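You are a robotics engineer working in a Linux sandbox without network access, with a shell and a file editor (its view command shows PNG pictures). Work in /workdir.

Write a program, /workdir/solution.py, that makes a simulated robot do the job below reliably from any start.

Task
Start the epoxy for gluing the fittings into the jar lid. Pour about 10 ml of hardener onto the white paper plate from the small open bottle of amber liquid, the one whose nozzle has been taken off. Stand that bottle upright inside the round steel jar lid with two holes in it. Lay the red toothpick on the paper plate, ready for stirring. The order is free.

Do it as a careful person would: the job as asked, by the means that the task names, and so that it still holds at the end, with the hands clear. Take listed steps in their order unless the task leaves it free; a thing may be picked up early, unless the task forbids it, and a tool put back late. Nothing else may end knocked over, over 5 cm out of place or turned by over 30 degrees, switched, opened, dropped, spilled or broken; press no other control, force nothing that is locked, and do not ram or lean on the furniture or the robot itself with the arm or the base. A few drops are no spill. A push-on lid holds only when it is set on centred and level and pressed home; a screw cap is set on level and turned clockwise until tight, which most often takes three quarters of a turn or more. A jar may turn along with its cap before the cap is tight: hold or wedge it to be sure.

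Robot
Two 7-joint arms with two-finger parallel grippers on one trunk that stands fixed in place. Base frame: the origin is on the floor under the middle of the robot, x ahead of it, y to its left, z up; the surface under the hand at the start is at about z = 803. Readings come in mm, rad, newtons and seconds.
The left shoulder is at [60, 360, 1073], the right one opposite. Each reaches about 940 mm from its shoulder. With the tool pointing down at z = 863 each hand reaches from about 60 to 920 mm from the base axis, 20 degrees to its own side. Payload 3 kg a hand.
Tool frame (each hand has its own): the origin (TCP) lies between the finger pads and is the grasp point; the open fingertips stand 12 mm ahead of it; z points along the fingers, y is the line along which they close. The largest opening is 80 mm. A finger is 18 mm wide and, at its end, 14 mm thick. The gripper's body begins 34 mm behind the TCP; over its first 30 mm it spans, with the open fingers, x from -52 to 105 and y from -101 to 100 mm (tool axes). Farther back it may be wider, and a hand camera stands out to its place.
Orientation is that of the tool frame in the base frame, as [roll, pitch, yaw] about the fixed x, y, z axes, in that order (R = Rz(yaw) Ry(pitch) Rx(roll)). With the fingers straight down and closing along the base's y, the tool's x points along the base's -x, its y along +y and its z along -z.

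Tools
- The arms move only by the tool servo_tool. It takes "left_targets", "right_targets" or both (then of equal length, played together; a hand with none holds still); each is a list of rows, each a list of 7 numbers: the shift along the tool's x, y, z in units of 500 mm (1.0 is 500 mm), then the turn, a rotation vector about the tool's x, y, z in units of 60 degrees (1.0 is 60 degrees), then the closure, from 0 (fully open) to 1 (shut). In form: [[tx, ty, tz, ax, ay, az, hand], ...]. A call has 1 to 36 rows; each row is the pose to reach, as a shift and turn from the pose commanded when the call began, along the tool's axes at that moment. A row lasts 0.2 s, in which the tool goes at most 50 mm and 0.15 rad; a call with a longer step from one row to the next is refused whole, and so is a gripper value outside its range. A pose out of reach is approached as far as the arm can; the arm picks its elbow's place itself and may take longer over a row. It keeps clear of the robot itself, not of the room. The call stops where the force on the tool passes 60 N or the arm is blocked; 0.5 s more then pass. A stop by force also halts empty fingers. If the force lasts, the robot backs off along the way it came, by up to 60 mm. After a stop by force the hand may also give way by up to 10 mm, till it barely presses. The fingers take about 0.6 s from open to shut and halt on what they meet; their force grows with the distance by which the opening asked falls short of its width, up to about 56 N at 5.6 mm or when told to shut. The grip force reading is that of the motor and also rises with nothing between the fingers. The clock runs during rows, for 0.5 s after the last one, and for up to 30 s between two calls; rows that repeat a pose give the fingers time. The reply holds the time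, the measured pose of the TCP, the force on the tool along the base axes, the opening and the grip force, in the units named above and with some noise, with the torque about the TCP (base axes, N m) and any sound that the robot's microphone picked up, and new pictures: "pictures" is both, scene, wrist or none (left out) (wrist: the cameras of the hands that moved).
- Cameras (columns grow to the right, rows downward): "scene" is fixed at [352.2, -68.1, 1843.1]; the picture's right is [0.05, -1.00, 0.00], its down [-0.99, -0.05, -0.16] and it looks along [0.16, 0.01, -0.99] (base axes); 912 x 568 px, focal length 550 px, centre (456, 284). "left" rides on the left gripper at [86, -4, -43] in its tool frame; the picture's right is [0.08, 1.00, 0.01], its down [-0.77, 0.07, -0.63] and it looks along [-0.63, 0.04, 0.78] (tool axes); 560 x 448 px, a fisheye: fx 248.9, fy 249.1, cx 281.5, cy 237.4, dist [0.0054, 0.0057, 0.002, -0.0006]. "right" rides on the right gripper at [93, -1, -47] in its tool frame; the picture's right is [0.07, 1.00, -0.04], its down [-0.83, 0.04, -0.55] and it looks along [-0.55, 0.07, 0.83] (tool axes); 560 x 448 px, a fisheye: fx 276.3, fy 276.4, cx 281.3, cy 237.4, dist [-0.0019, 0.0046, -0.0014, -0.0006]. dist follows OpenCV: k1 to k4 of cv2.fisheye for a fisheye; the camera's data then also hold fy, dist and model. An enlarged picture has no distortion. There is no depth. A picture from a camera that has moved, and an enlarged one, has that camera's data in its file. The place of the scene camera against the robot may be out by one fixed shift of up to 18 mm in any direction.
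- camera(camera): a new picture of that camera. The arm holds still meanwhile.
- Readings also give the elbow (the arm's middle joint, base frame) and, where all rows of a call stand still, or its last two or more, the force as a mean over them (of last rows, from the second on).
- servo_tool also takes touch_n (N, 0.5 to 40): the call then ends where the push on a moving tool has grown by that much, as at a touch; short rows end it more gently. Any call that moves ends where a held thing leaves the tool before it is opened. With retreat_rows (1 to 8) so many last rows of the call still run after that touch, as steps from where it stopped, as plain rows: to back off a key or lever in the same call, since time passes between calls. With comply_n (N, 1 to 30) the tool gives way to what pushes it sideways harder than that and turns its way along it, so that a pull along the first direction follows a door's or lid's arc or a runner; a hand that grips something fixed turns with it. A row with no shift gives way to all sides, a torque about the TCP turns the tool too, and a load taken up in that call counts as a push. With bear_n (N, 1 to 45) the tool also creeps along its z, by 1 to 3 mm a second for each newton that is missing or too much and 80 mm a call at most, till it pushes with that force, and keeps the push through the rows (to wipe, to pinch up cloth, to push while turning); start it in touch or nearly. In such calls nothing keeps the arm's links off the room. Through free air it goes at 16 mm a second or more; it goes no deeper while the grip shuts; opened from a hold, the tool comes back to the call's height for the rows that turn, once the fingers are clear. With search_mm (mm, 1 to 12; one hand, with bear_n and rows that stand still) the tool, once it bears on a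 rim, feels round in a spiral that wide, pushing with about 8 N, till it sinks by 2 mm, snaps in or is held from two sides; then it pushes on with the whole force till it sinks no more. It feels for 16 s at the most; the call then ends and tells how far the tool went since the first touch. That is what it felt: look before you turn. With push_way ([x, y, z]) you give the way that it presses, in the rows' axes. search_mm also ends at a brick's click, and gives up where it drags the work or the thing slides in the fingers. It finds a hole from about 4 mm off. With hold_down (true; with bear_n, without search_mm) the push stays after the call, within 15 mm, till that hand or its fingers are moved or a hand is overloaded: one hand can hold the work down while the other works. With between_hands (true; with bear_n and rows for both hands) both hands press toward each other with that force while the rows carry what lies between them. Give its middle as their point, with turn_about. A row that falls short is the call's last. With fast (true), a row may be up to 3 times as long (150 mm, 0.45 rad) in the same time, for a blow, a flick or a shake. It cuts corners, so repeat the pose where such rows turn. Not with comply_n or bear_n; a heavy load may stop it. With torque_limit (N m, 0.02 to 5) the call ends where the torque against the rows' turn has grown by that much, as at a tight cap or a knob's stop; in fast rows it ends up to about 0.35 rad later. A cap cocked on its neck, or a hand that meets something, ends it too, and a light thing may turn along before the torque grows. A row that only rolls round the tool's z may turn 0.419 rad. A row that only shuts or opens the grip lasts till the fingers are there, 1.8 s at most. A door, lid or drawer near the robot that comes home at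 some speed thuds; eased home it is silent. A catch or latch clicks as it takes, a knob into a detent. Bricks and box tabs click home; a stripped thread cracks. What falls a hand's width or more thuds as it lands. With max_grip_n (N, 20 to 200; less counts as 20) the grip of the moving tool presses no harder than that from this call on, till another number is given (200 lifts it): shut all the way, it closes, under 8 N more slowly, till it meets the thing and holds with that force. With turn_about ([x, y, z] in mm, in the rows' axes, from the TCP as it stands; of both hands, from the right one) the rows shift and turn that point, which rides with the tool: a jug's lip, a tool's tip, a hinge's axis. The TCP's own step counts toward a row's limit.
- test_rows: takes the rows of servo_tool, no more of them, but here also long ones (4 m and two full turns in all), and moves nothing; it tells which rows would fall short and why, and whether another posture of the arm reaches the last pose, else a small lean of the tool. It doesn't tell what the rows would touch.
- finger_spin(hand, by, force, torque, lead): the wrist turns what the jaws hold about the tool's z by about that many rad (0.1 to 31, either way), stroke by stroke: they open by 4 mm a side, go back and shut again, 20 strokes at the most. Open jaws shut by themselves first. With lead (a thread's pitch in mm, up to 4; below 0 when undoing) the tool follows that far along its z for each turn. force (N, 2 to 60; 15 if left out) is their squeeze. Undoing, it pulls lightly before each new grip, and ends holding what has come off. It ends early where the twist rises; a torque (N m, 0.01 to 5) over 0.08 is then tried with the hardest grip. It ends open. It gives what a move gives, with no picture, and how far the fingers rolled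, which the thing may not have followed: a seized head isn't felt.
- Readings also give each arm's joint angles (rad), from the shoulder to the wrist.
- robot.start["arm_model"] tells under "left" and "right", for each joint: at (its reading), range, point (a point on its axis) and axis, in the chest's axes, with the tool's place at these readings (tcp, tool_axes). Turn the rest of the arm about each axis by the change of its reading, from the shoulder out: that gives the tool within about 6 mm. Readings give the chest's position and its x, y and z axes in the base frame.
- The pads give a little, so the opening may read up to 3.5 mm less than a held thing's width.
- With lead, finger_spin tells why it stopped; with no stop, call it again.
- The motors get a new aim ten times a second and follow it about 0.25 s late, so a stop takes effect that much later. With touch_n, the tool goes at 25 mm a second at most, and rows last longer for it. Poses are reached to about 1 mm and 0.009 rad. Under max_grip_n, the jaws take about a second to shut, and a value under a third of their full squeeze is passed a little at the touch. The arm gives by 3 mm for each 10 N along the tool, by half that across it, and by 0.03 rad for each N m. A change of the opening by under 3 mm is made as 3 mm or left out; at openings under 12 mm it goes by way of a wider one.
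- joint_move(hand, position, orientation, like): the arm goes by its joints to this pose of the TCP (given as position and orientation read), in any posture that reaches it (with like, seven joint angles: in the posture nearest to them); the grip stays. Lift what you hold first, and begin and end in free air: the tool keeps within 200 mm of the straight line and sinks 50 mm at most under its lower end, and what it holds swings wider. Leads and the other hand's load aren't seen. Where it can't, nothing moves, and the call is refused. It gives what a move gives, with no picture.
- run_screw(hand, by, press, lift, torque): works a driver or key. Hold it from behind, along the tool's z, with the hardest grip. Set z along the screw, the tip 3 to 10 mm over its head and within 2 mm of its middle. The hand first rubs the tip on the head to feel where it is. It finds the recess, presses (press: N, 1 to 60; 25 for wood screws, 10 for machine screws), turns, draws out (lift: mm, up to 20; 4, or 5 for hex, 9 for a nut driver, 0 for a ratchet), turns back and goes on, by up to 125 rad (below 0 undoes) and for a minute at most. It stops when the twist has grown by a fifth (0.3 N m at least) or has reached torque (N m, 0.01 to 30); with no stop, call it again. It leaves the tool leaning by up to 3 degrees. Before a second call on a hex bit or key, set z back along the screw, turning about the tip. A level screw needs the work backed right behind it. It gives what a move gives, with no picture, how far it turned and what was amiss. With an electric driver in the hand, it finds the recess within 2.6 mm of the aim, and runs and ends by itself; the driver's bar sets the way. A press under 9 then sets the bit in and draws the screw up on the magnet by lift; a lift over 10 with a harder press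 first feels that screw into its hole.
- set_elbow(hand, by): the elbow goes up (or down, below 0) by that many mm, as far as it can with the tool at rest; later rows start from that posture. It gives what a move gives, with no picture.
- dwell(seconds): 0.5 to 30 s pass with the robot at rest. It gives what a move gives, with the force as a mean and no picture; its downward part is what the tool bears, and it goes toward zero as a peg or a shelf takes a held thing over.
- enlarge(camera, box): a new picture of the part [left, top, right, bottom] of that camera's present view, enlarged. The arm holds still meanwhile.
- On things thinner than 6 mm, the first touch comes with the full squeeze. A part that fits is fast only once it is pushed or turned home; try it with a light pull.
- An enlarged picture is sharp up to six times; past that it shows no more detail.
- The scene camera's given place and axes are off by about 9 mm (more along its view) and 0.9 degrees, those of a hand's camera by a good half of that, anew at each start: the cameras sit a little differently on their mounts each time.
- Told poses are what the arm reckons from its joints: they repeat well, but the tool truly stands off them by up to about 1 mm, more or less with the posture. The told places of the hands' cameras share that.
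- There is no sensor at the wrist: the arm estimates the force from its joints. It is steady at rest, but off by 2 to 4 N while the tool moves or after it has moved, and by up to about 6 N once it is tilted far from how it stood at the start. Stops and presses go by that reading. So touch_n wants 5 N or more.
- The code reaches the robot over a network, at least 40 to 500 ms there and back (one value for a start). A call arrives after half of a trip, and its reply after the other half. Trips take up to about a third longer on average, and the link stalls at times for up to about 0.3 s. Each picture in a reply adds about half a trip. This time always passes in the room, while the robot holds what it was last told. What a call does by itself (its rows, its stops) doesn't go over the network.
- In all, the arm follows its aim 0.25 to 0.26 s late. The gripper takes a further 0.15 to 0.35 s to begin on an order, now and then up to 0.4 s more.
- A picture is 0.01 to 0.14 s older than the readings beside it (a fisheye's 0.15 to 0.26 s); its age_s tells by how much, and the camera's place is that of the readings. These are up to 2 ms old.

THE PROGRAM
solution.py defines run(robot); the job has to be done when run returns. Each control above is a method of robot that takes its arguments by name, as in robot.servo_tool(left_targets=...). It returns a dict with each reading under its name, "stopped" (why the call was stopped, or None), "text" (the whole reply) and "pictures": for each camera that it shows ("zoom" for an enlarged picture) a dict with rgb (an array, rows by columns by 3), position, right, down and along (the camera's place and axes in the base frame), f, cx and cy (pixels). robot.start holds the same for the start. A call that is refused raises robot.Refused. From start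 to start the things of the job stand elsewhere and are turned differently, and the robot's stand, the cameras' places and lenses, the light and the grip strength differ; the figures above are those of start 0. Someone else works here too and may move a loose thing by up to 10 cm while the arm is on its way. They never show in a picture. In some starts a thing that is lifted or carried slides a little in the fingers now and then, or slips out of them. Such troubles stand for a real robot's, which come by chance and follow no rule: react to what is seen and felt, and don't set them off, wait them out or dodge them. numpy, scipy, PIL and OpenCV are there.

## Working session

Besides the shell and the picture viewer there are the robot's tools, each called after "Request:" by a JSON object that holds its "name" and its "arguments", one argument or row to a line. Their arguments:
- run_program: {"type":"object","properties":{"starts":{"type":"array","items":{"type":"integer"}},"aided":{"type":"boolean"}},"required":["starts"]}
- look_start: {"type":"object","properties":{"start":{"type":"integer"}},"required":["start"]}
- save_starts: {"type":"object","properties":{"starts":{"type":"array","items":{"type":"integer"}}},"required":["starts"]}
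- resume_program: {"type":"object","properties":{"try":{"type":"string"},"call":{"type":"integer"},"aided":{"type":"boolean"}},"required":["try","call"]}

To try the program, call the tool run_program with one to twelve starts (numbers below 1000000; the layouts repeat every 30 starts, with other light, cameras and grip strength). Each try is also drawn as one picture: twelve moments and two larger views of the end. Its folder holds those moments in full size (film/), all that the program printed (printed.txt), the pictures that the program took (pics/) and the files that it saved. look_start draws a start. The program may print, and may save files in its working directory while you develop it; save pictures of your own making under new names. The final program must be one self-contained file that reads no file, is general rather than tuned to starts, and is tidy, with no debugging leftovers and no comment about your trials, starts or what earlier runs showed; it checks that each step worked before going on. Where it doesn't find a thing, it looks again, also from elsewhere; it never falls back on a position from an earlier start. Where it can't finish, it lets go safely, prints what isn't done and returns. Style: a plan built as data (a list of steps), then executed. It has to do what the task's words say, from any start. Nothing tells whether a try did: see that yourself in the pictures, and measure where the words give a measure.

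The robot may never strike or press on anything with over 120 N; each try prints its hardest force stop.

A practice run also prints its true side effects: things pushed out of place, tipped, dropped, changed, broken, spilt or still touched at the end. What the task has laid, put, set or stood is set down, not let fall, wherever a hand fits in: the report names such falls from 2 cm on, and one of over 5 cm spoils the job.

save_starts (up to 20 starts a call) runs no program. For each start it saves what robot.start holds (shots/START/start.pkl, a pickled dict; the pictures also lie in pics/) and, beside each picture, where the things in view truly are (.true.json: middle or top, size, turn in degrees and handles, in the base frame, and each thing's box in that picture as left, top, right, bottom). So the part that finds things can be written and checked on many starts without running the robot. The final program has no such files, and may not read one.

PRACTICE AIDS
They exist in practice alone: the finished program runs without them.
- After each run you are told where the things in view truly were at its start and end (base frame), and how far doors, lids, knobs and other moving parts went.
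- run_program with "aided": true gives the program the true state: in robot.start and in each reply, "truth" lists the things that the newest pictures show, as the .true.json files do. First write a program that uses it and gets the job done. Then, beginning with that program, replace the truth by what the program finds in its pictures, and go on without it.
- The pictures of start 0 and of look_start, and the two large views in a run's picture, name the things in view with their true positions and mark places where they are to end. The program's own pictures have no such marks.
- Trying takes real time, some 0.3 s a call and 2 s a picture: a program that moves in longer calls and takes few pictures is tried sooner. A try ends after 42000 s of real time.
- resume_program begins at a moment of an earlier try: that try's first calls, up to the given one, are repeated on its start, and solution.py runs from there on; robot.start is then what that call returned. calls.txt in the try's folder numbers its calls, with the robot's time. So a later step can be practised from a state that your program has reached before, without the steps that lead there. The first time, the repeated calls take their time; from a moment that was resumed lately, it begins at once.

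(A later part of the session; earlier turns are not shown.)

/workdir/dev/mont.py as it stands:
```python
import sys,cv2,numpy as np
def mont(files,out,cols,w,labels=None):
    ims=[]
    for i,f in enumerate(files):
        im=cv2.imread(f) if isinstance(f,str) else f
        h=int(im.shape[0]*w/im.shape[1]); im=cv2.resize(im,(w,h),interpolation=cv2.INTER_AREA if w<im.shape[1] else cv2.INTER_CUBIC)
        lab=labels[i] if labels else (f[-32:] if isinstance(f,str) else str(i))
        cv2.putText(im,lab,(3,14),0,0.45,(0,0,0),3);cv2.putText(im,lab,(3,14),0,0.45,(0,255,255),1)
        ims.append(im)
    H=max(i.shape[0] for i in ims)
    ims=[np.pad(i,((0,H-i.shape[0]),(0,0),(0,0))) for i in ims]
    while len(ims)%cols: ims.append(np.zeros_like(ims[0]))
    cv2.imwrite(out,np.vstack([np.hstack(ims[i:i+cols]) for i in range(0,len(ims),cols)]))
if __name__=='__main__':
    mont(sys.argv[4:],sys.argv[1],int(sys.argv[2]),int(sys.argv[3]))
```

View /tmp/ends.png

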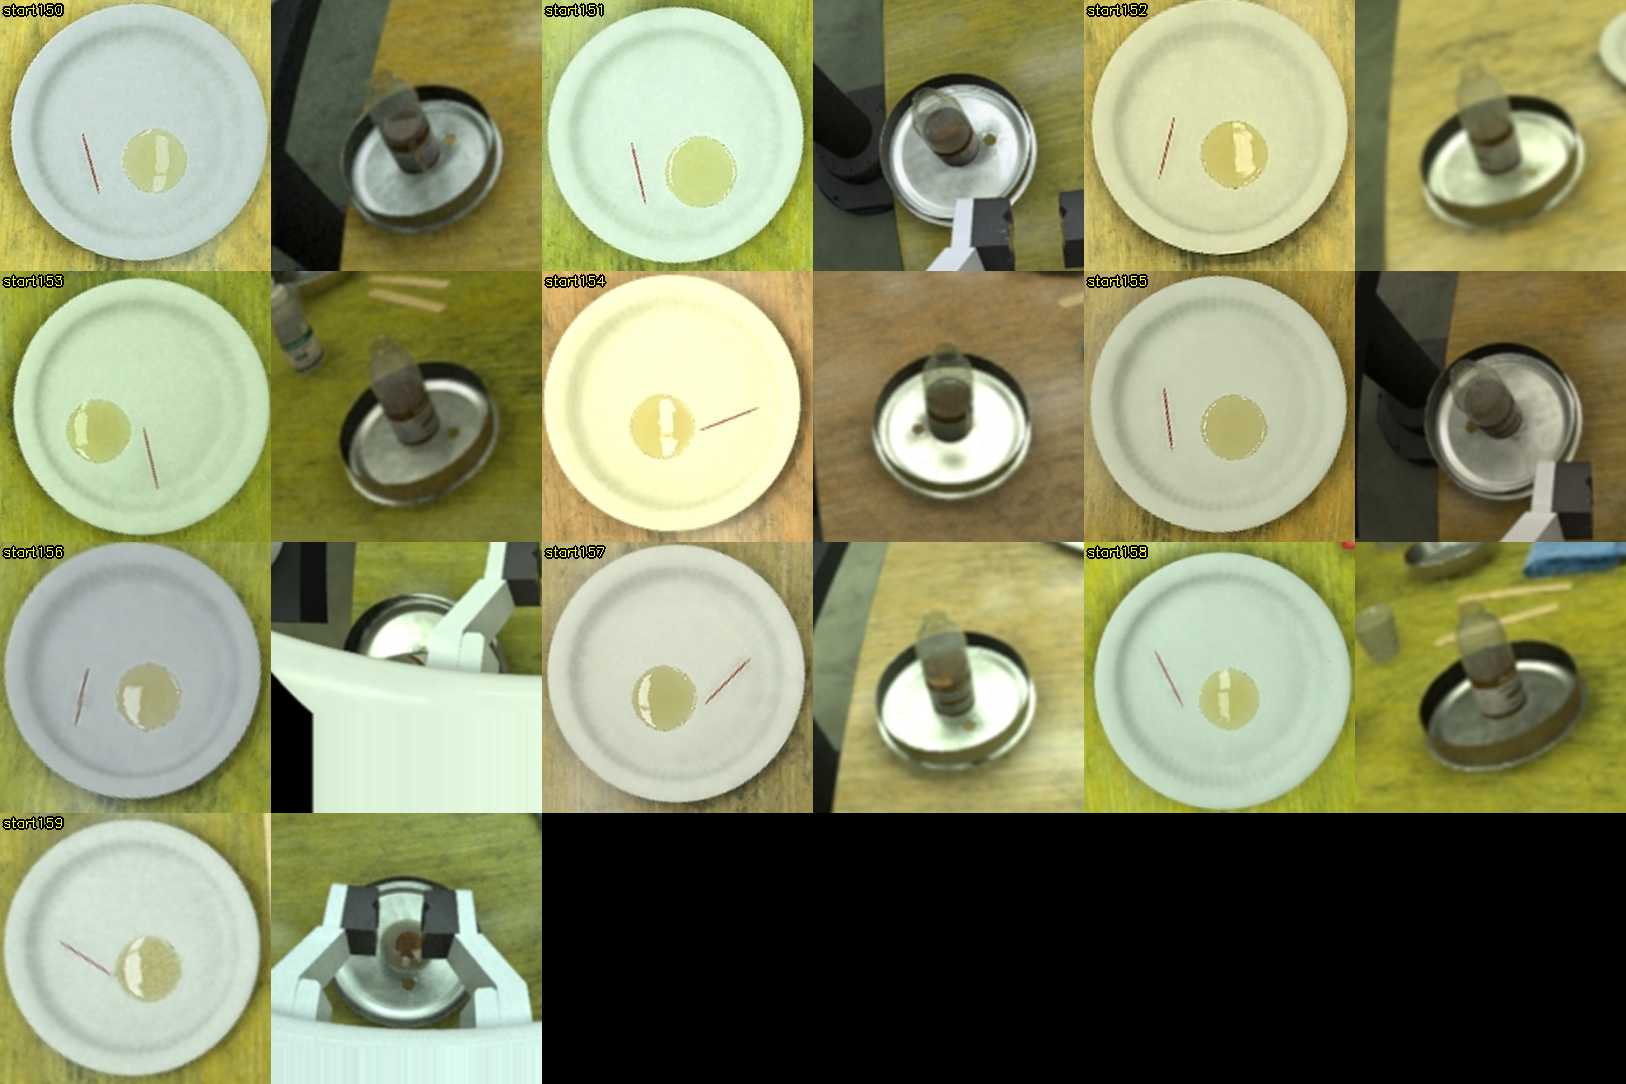

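View /workdir/runs/031_start156/film.png

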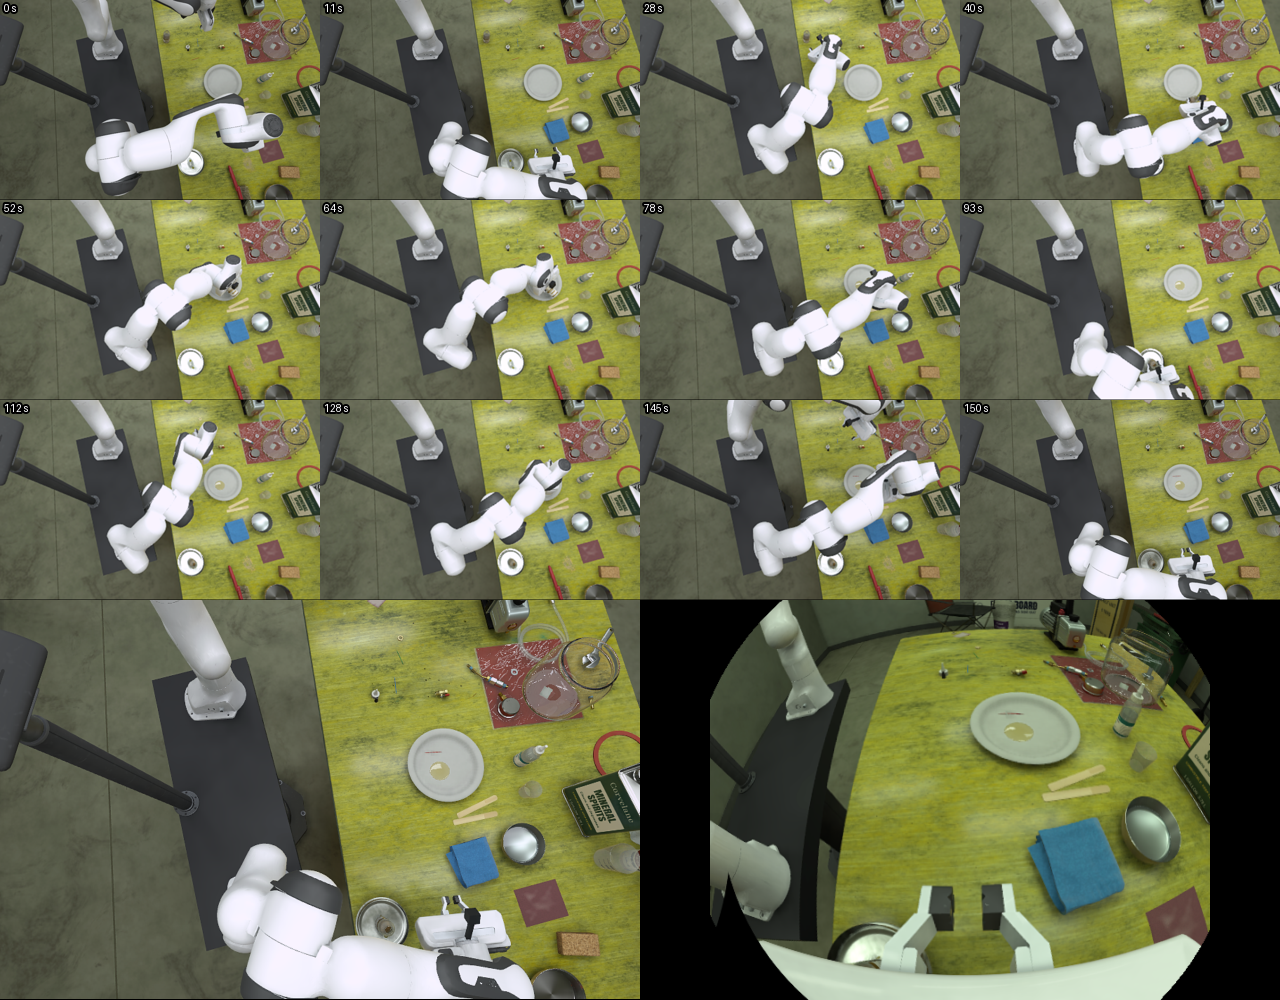

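View /workdir/runs/031_start159/film.png

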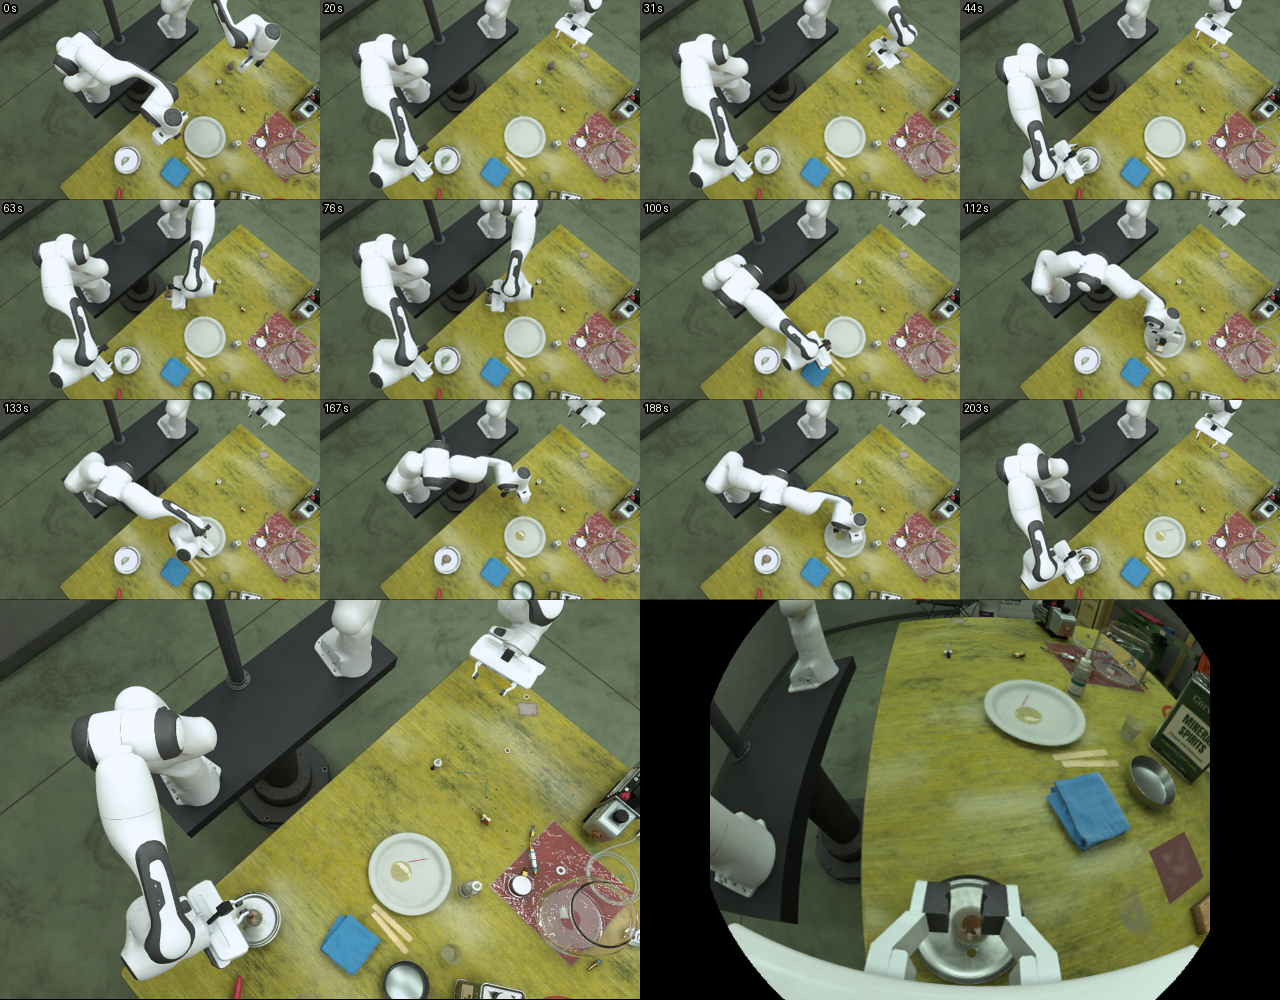

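Request:
{"name": "run_program", "arguments": {
  "starts": [160,161,162,163,164,165,166,167,168,169]
}}

```text
start 160: the program ran to its end; ended at 135 s after 59 calls; force stops 0; side effects: none; picture: runs/032_start160/film.png
truly, at the start (base frame, mm): 
truly, at the end (base frame, mm): 
truly, parts that move: red valve lever turns from 90 (shut) to 0 (open) degrees: 24 at the start, 24 to 24 on the way, 24 at the end
Done, with about 9.5 ml of hardener on the plate.

start 161: the program ran to its end; ended at 174 s after 70 calls; force stops 0; side effects: none; picture: runs/032_start161/film.png
truly, at the start (base frame, mm): 
truly, at the end (base frame, mm): 
truly, parts that move: red valve lever turns from 90 (shut) to 0 (open) degrees: 24 at the start, 24 to 24 on the way, 24 at the end
take_bottle failed: the bottle has slid too far in the fingers
Done, with about 10.0 ml of hardener on the plate.

start 162: the program ran to its end; ended at 136 s after 56 calls; force stops 0; side effects: none; picture: runs/032_start162/film.png
truly, at the start (base frame, mm): epoxy hardener bottle middle [427.0, 433.0, 853.0], turned 146.0 degrees; paper plate middle [494.0, -74.0, 805.0], turned -70.0 degrees; steel jar lid middle [733.0, 93.0, 810.0], turned 131.0 degrees; red toothpick middle [572.0, 189.0, 796.0], turned 111.0 degrees; blue shop towel middle [772.0, -210.0, 807.0], its own corners [[706.0, -155.0, 798.0], [703.0, -167.0, 803.0], [688.0, -178.0, 805.0], [707.0, -155.0, 813.0]], 29% lying open; wooden mixing stick middle [789.0, -113.0, 796.0], turned 7.0 degrees; hardener nozzle middle [520.0, 384.0, 816.0], turned -86.0 degrees; hardener tip cap middle [522.0, 363.0, 807.0], turned -86.0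 degrees; wooden mixing stick middle [837.0, -20.0, 796.0], turned 42.0 degrees; green toothpick middle [631.0, 450.0, 796.0], turned -49.0 degrees; steel solvent dish middle [968.0, -180.0, 812.0], turned -55.0 degrees; blue toothpick middle [690.0, 475.0, 796.0], turned -71.0 degrees; small mixing cup middle [1014.0, -49.0, 821.0], turned -35.0 degrees; resin tip cap middle [984.0, 146.0, 934.0], turned -127.0 degrees; brass ball valve middle [749.0, 372.0, 803.0], turned -86.0 degrees; red valve lever middle [762.0, 360.0, 808.0], turned to 24.0 degrees (shut 90.0, open 0.0)
truly, at the end (base frame, mm): epoxy hardener bottle middle [734.0, 91.0, 855.0], turned 177.0 degrees; paper plate middle [494.0, -74.0, 805.0], turned -70.0 degrees; steel jar lid middle [733.0, 92.0, 810.0], turned 131.0 degrees; red toothpick middle [468.0, -118.0, 797.0], turned 80.0 degrees; hardener nozzle middle [520.0, 384.0, 816.0], turned -86.0 degrees; hardener tip cap middle [522.0, 363.0, 807.0], turned -86.0 degrees; green toothpick middle [631.0, 450.0, 796.0], turned -49.0 degrees; hand brush middle [700.0, -613.0, 813.0], turned -136.0 degrees; blue toothpick middle [690.0, 475.0, 796.0], turned -71.0 degrees; brass ball valve middle [749.0, 372.0, 803.0], turned -86.0 degrees; red valve lever middle [762.0, 360.0, 808.0], turned to 24.0 degrees (shut 90.0, open 0.0); sandpaper scrap middle [569.0, 767.0, 796.0], its own corners [[528.0, 761.0, 795.0], [565.0, 725.0, 800.0], [611.0, 773.0, 797.0], [573.0, 808.0, 797.0]], 100% lying open; air hose coupler middle [857.0, 383.0, 806.0], turned -32.0 degrees
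truly, parts that move: red valve lever turns from 90 (shut) to 0 (open) degrees: 24 at the start, 24 to 24 on the way, 24 at the end
Done, with about 10.0 ml of hardener on the plate.

start 163: the program ran to its end; ended at 171 s after 70 calls; force stops 0; side effects: none; picture: runs/032_start163/film.png
truly, at the start (base frame, mm): epoxy hardener bottle middle [460.0, 31.0, 854.0], turned -134.0 degrees; paper plate middle [662.0, 31.0, 806.0], turned -1.0 degrees; steel jar lid middle [480.0, -390.0, 811.0], turned 178.0 degrees; red toothpick middle [518.0, 205.0, 797.0], turned -152.0 degrees; hardener tip cap middle [576.0, 282.0, 807.0], turned -92.0 degrees; hardener nozzle middle [576.0, 303.0, 817.0], turned -92.0 degrees; blue shop towel middle [766.0, -314.0, 808.0], its own corners [[706.0, -252.0, 799.0], [701.0, -263.0, 804.0], [686.0, -273.0, 806.0], [706.0, -252.0, 814.0]], 29% lying open; wooden mixing stick middle [791.0, -207.0, 797.0], turned -3.0 degrees; brass ball valve middle [803.0, 268.0, 804.0], turned -92.0 degrees; red valve lever middle [814.0, 254.0, 809.0], turned to 24.0 degrees (shut 90.0, open 0.0)
truly, at the end (base frame, mm): 
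truly, parts that move: red valve lever turns from 90 (shut) to 0 (open) degrees: 24 at the start, 24 to 24 on the way, 24 at the end
take_bottle failed: the bottle left the fingers
Done, with about 8.8 ml of hardener on the plate.

start 164: the program ran to its end; ended at 132 s after 58 calls; force stops 0; side effects: none; picture: runs/032_start164/film.png
truly, at the start (base frame, mm): 
truly, at the end (base frame, mm): 
truly, parts that move: red valve lever turns from 90 (shut) to 0 (open) degrees: 24 at the start, 24 to 24 on the way, 24 at the end
Done, with about 10.0 ml of hardener on the plate.

start 165: the program ran to its end; ended at 142 s after 56 calls; force stops 0; side effects: none; picture: runs/032_start165/film.png
truly, at the start (base frame, mm): epoxy hardener bottle middle [420.0, 154.0, 856.0], turned 80.0 degrees; paper plate middle [481.0, -447.0, 808.0], turned -94.0 degrees; steel jar lid middle [747.0, 1.0, 813.0], turned 9.0 degrees; red toothpick middle [548.0, 7.0, 799.0], turned -144.0 degrees; hardener tip cap middle [538.0, 260.0, 810.0], turned -87.0 degrees; resin tip cap middle [930.0, -6.0, 937.0], turned -61.0 degrees; resin nozzle middle [930.0, -6.0, 923.0], turned -61.0 degrees; hardener nozzle middle [538.0, 280.0, 819.0], turned -87.0 degrees; blue shop towel middle [770.0, -321.0, 810.0], its own corners [[706.0, -264.0, 801.0], [702.0, -276.0, 806.0], [687.0, -287.0, 808.0], [706.0, -264.0, 816.0]], 29% lying open; wooden mixing stick middle [787.0, -160.0, 799.0], turned -5.0 degrees; red valve lever middle [778.0, 249.0, 811.0], turned to 24.0 degrees (shut 90.0, open 0.0); wooden mixing stick middle [765.0, -211.0, 799.0], turned -6.0 degrees; brass ball valve middle [766.0, 261.0, 806.0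], turned -88.0 degrees; blue toothpick middle [647.0, 311.0, 799.0], turned -41.0 degrees; epoxy resin bottle middle [930.0, -6.0, 856.0], turned -61.0 degrees; green toothpick middle [708.0, 361.0, 799.0], turned -107.0 degrees
truly, at the end (base frame, mm): 
truly, parts that move: red valve lever turns from 90 (shut) to 0 (open) degrees: 24 at the start, 24 to 24 on the way, 24 at the end
Done, with about 10.1 ml of hardener on the plate.

start 166: the program ran to its end; ended at 147 s after 52 calls; force stops 0; side effects: none; picture: runs/032_start166/film.png
truly, at the start (base frame, mm): epoxy hardener bottle middle [432.0, 142.0, 864.0], turned 101.0 degrees; paper plate middle [484.0, -413.0, 816.0], turned -64.0 degrees; steel jar lid middle [697.0, 20.0, 821.0], turned 45.0 degrees; red toothpick middle [471.0, 37.0, 808.0], turned -116.0 degrees; hardener tip cap middle [491.0, 299.0, 818.0], turned -84.0 degrees; hardener nozzle middle [489.0, 319.0, 827.0], turned -84.0 degrees; red valve lever middle [731.0, 303.0, 819.0], turned to 24.0 degrees (shut 90.0, open 0.0); blue toothpick middle [640.0, 345.0, 808.0], turned -107.0 degrees; brass ball valve middle [718.0, 315.0, 815.0], turned -84.0 degrees; resin tip cap middle [909.0, 41.0, 946.0], turned -49.0 degrees; resin nozzle middle [909.0, 41.0, 932.0], turned -49.0 degrees; green toothpick middle [588.0, 391.0, 808.0], turned -116.0 degrees; blue shop towel middle [761.0, -266.0, 818.0], its own corners [[693.0, -213.0, 809.0], [690.0, -225.0, 815.0], [676.0, -237.0, 816.0], [693.0, -213.0, 825.0]], 29% lying open; epoxy resin bottle middle [909.0, 41.0, 864.0], turned -49.0 degrees
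truly, at the end (base frame, mm): 
truly, parts that move: red valve lever turns from 90 (shut) to 0 (open) degrees: 24 at the start, 24 to 24 on the way, 24 at the end
Done, with about 10.3 ml of hardener on the plate.

start 167: the program ran to its end; ended at 133 s after 56 calls; force stops 0; side effects: none; picture: runs/032_start167/film.png
truly, at the start (base frame, mm): epoxy hardener bottle middle [403.0, 48.0, 859.0], turned -49.0 degrees; paper plate middle [719.0, 20.0, 811.0], turned 71.0 degrees; steel jar lid middle [435.0, -224.0, 816.0], turned 0.0 degrees; red toothpick middle [425.0, 164.0, 802.0], turned -123.0 degrees; blue shop towel middle [749.0, -338.0, 812.0], its own corners [[686.0, -280.0, 804.0], [682.0, -291.0, 809.0], [667.0, -302.0, 810.0], [687.0, -280.0, 819.0]], 29% lying open; wooden mixing stick middle [785.0, -222.0, 801.0], turned -2.0 degrees; wooden mixing stick middle [788.0, -185.0, 801.0], turned -14.0 degrees; hardener nozzle middle [527.0, 268.0, 822.0], turned -88.0 degrees; hardener tip cap middle [528.0, 247.0, 812.0], turned -88.0 degrees; blue toothpick middle [619.0, 292.0, 802.0], turned -41.0 degrees; brass ball valve middle [755.0, 245.0, 809.0], turned -88.0 degrees; red valve lever middle [767.0, 232.0, 813.0], turned to 24.0 degrees (shut 90.0, open 0.0); green toothpick middle [690.0, 367.0, 802.0], turned -125.0 degrees; resin tip cap middle [888.0, -15.0, 940.0], turned -77.0 degrees; resin nozzle middle [888.0, -15.0, 926.0], turned -77.0 degrees; small mixing cup middle [890.0, -148.0, 827.0], turned -68.0 degrees
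truly, at the end (base frame, mm): 
truly, parts that move: red valve lever turns from 90 (shut) to 0 (open) degrees: 24 at the start, 24 to 24 on the way, 24 at the end
Done, with about 9.8 ml of hardener on the plate.

start 168: the program ran to its end; ended at 173 s after 69 calls; force stops 0; side effects: none; picture: runs/032_start168/film.png
truly, at the start (base frame, mm): 
truly, at the end (base frame, mm): 
truly, parts that move: red valve lever turns from 90 (shut) to 0 (open) degrees: 24 at the start, 24 to 24 on the way, 24 at the end
Done, with about 9.5 ml of hardener on the plate.

start 169: the program ran to its end; ended at 146 s after 57 calls; force stops 0; side effects: none; picture: runs/032_start169/film.png
truly, at the start (base frame, mm): 
truly, at the end (base frame, mm): 
truly, parts that move: red valve lever turns from 90 (shut) to 0 (open) degrees: 24 at the start, 24 to 24 on the way, 24 at the end
Done, with about 10.2 ml of hardener on the plate.
```

```bash
cd /workdir && python3 dev/ends3.py 032 2>&1 | tail -12; python3 dev/ends2.py 032 >/dev/null 2>&1; cmp solution.py dev/final_v2.py && cmp solution.py runs/032_start169/solution.py && echo same; grep -n "#" solution.py | cut -c1-130
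```

```text
start160 film dia 64.3 wrist survey dia 63 63 63 63 | said 9.5
start161 film dia 64.3 wrist survey dia 62 63 63 63 | said 10.0
start162 film dia 63.0 wrist survey dia 62 61 62 62 | said 10.0
start163 film dia 62.5 wrist survey dia 61 59 61 61 | said 8.8
start164 film dia 63.5 wrist survey dia 63 63 63 63 | said 10.0
start165 film dia 65.6 wrist survey dia 0 65 65 66 | said 10.1
start166 film dia 60.6 wrist survey dia 0 60 58 61 | said 10.3
start167 film dia 64.6 wrist survey dia 63 63 64 64 | said 9.8
start168 film dia 66.5 wrist survey dia 64 64 64 65 | said 9.5
start169 film dia 68.5 wrist survey dia 67 67 67 68 | said 10.2
26:LABEL_PALENESS = {5: 0.0, 9: -0.5, 12: -0.3, 15: 0.4, 41: 0.6, 45: -0.8, 52: -1.0, 57: 0.0}  # by height
30:AFTERFLOW_PERIODS = 2.7  # how long the stream runs on after the last picture, in times between two pictures
31:FRESH_DEPTH, SPREAD_DEPTH = 3.7, 3.05  # of the puddle
72:# ---------------------------------------------------------------- pictures
221:# ---------------------------------------------------------------- finding things
493:# ---------------------------------------------------------------- moving
648:# ---------------------------------------------------------------- postures
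723:# ---------------------------------------------------------------- the job
740:    # -------- looking
802:    # -------- ways
835:    # -------- the bottle
886:    # -------- pouring
948:    # -------- the toothpick
1004:    # -------- setting down on the bench
1041:# ---------------------------------------------------------------- the plancmp: dev/final_v2.py: No such file or directory
```

View /tmp/ends.png

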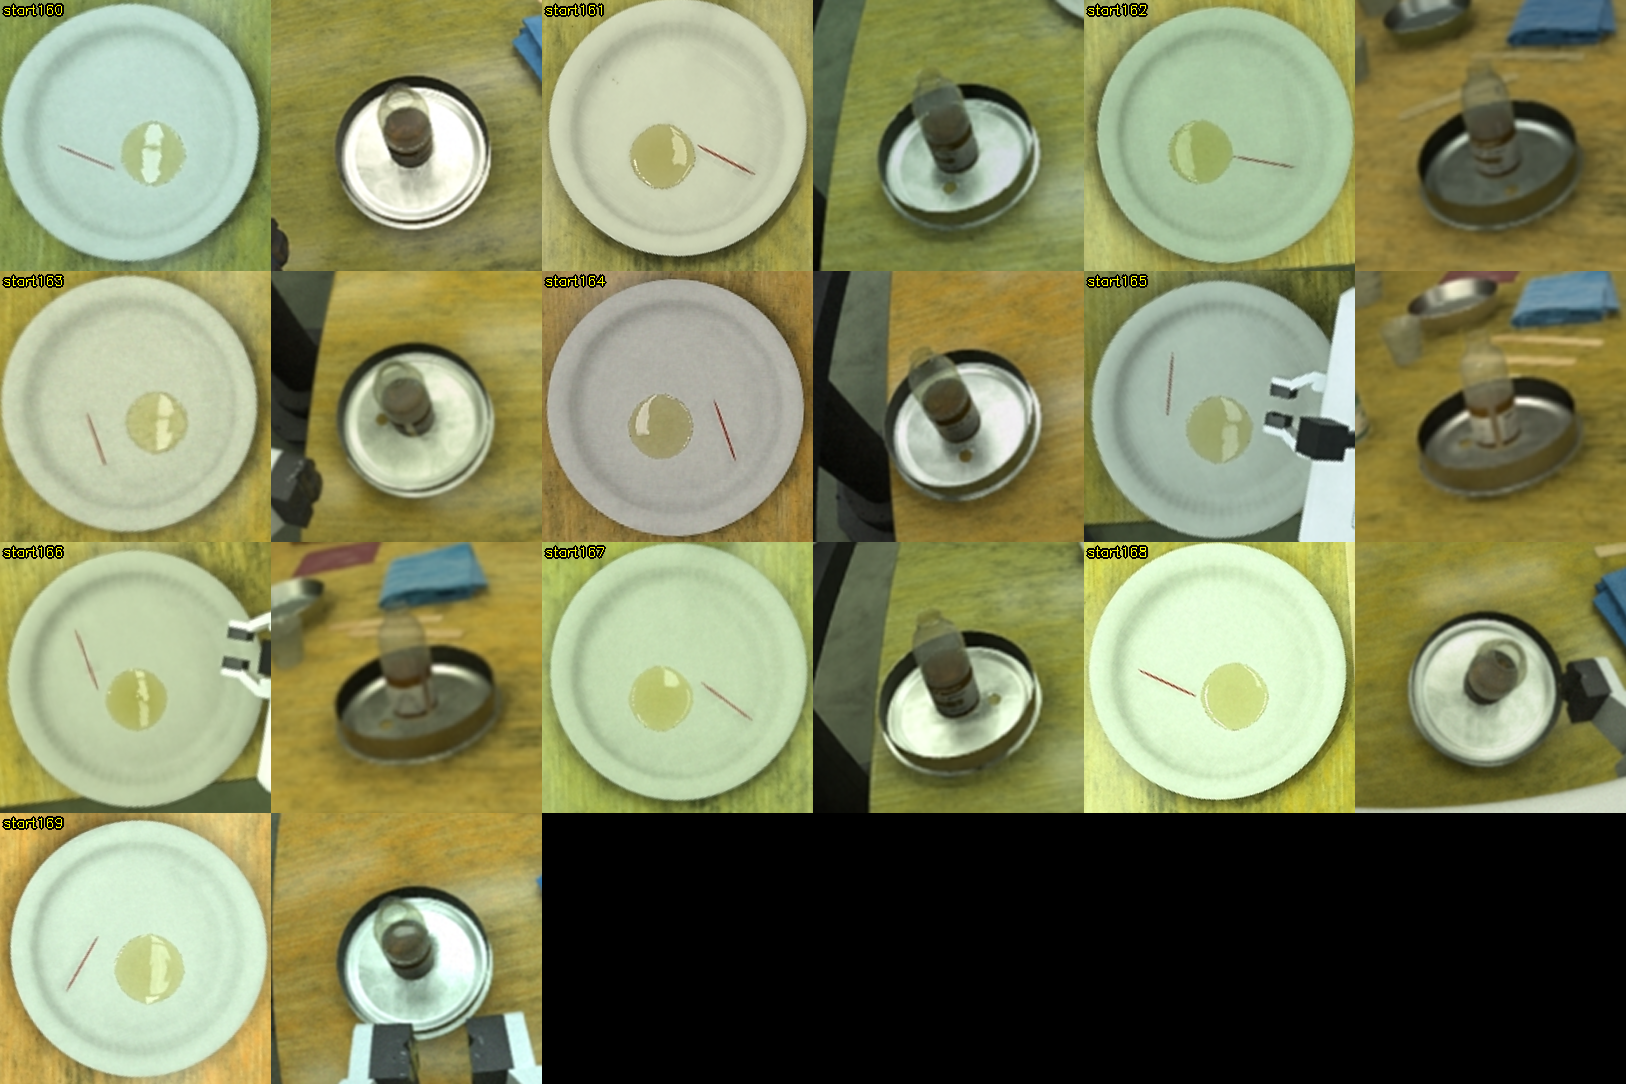

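```bash
cd /workdir && cmp solution.py runs/031_start150/solution.py && cmp solution.py runs/032_start169/solution.py && echo same; cp solution.py dev/final_v2.py; echo "leftovers: $(grep -cE 'truth|pickle|open\(|DEV|DBG|imwrite|imread' solution.py)"; grep -E "^(import|from)" solution.py; cat runs/03[12]_*/printed.txt | grep -v Done | sort | uniq -c; python3 -c "print([round(10*(d/64.7)**2,1) for d in (60.3,70.7)])"
```

```text
same
leftovers: 0
from collections import deque
from dataclasses import dataclass, replace
from itertools import combinations, product
from typing import Callable, NamedTuple
import cv2
import numpy as np
from scipy import ndimage
from scipy.optimize import least_squares
from scipy.spatial.transform import Rotation
      1 take_bottle failed: the bottle has slid too far in the fingers
      2 take_bottle failed: the bottle left the fingers
[8.7, 11.9]
```

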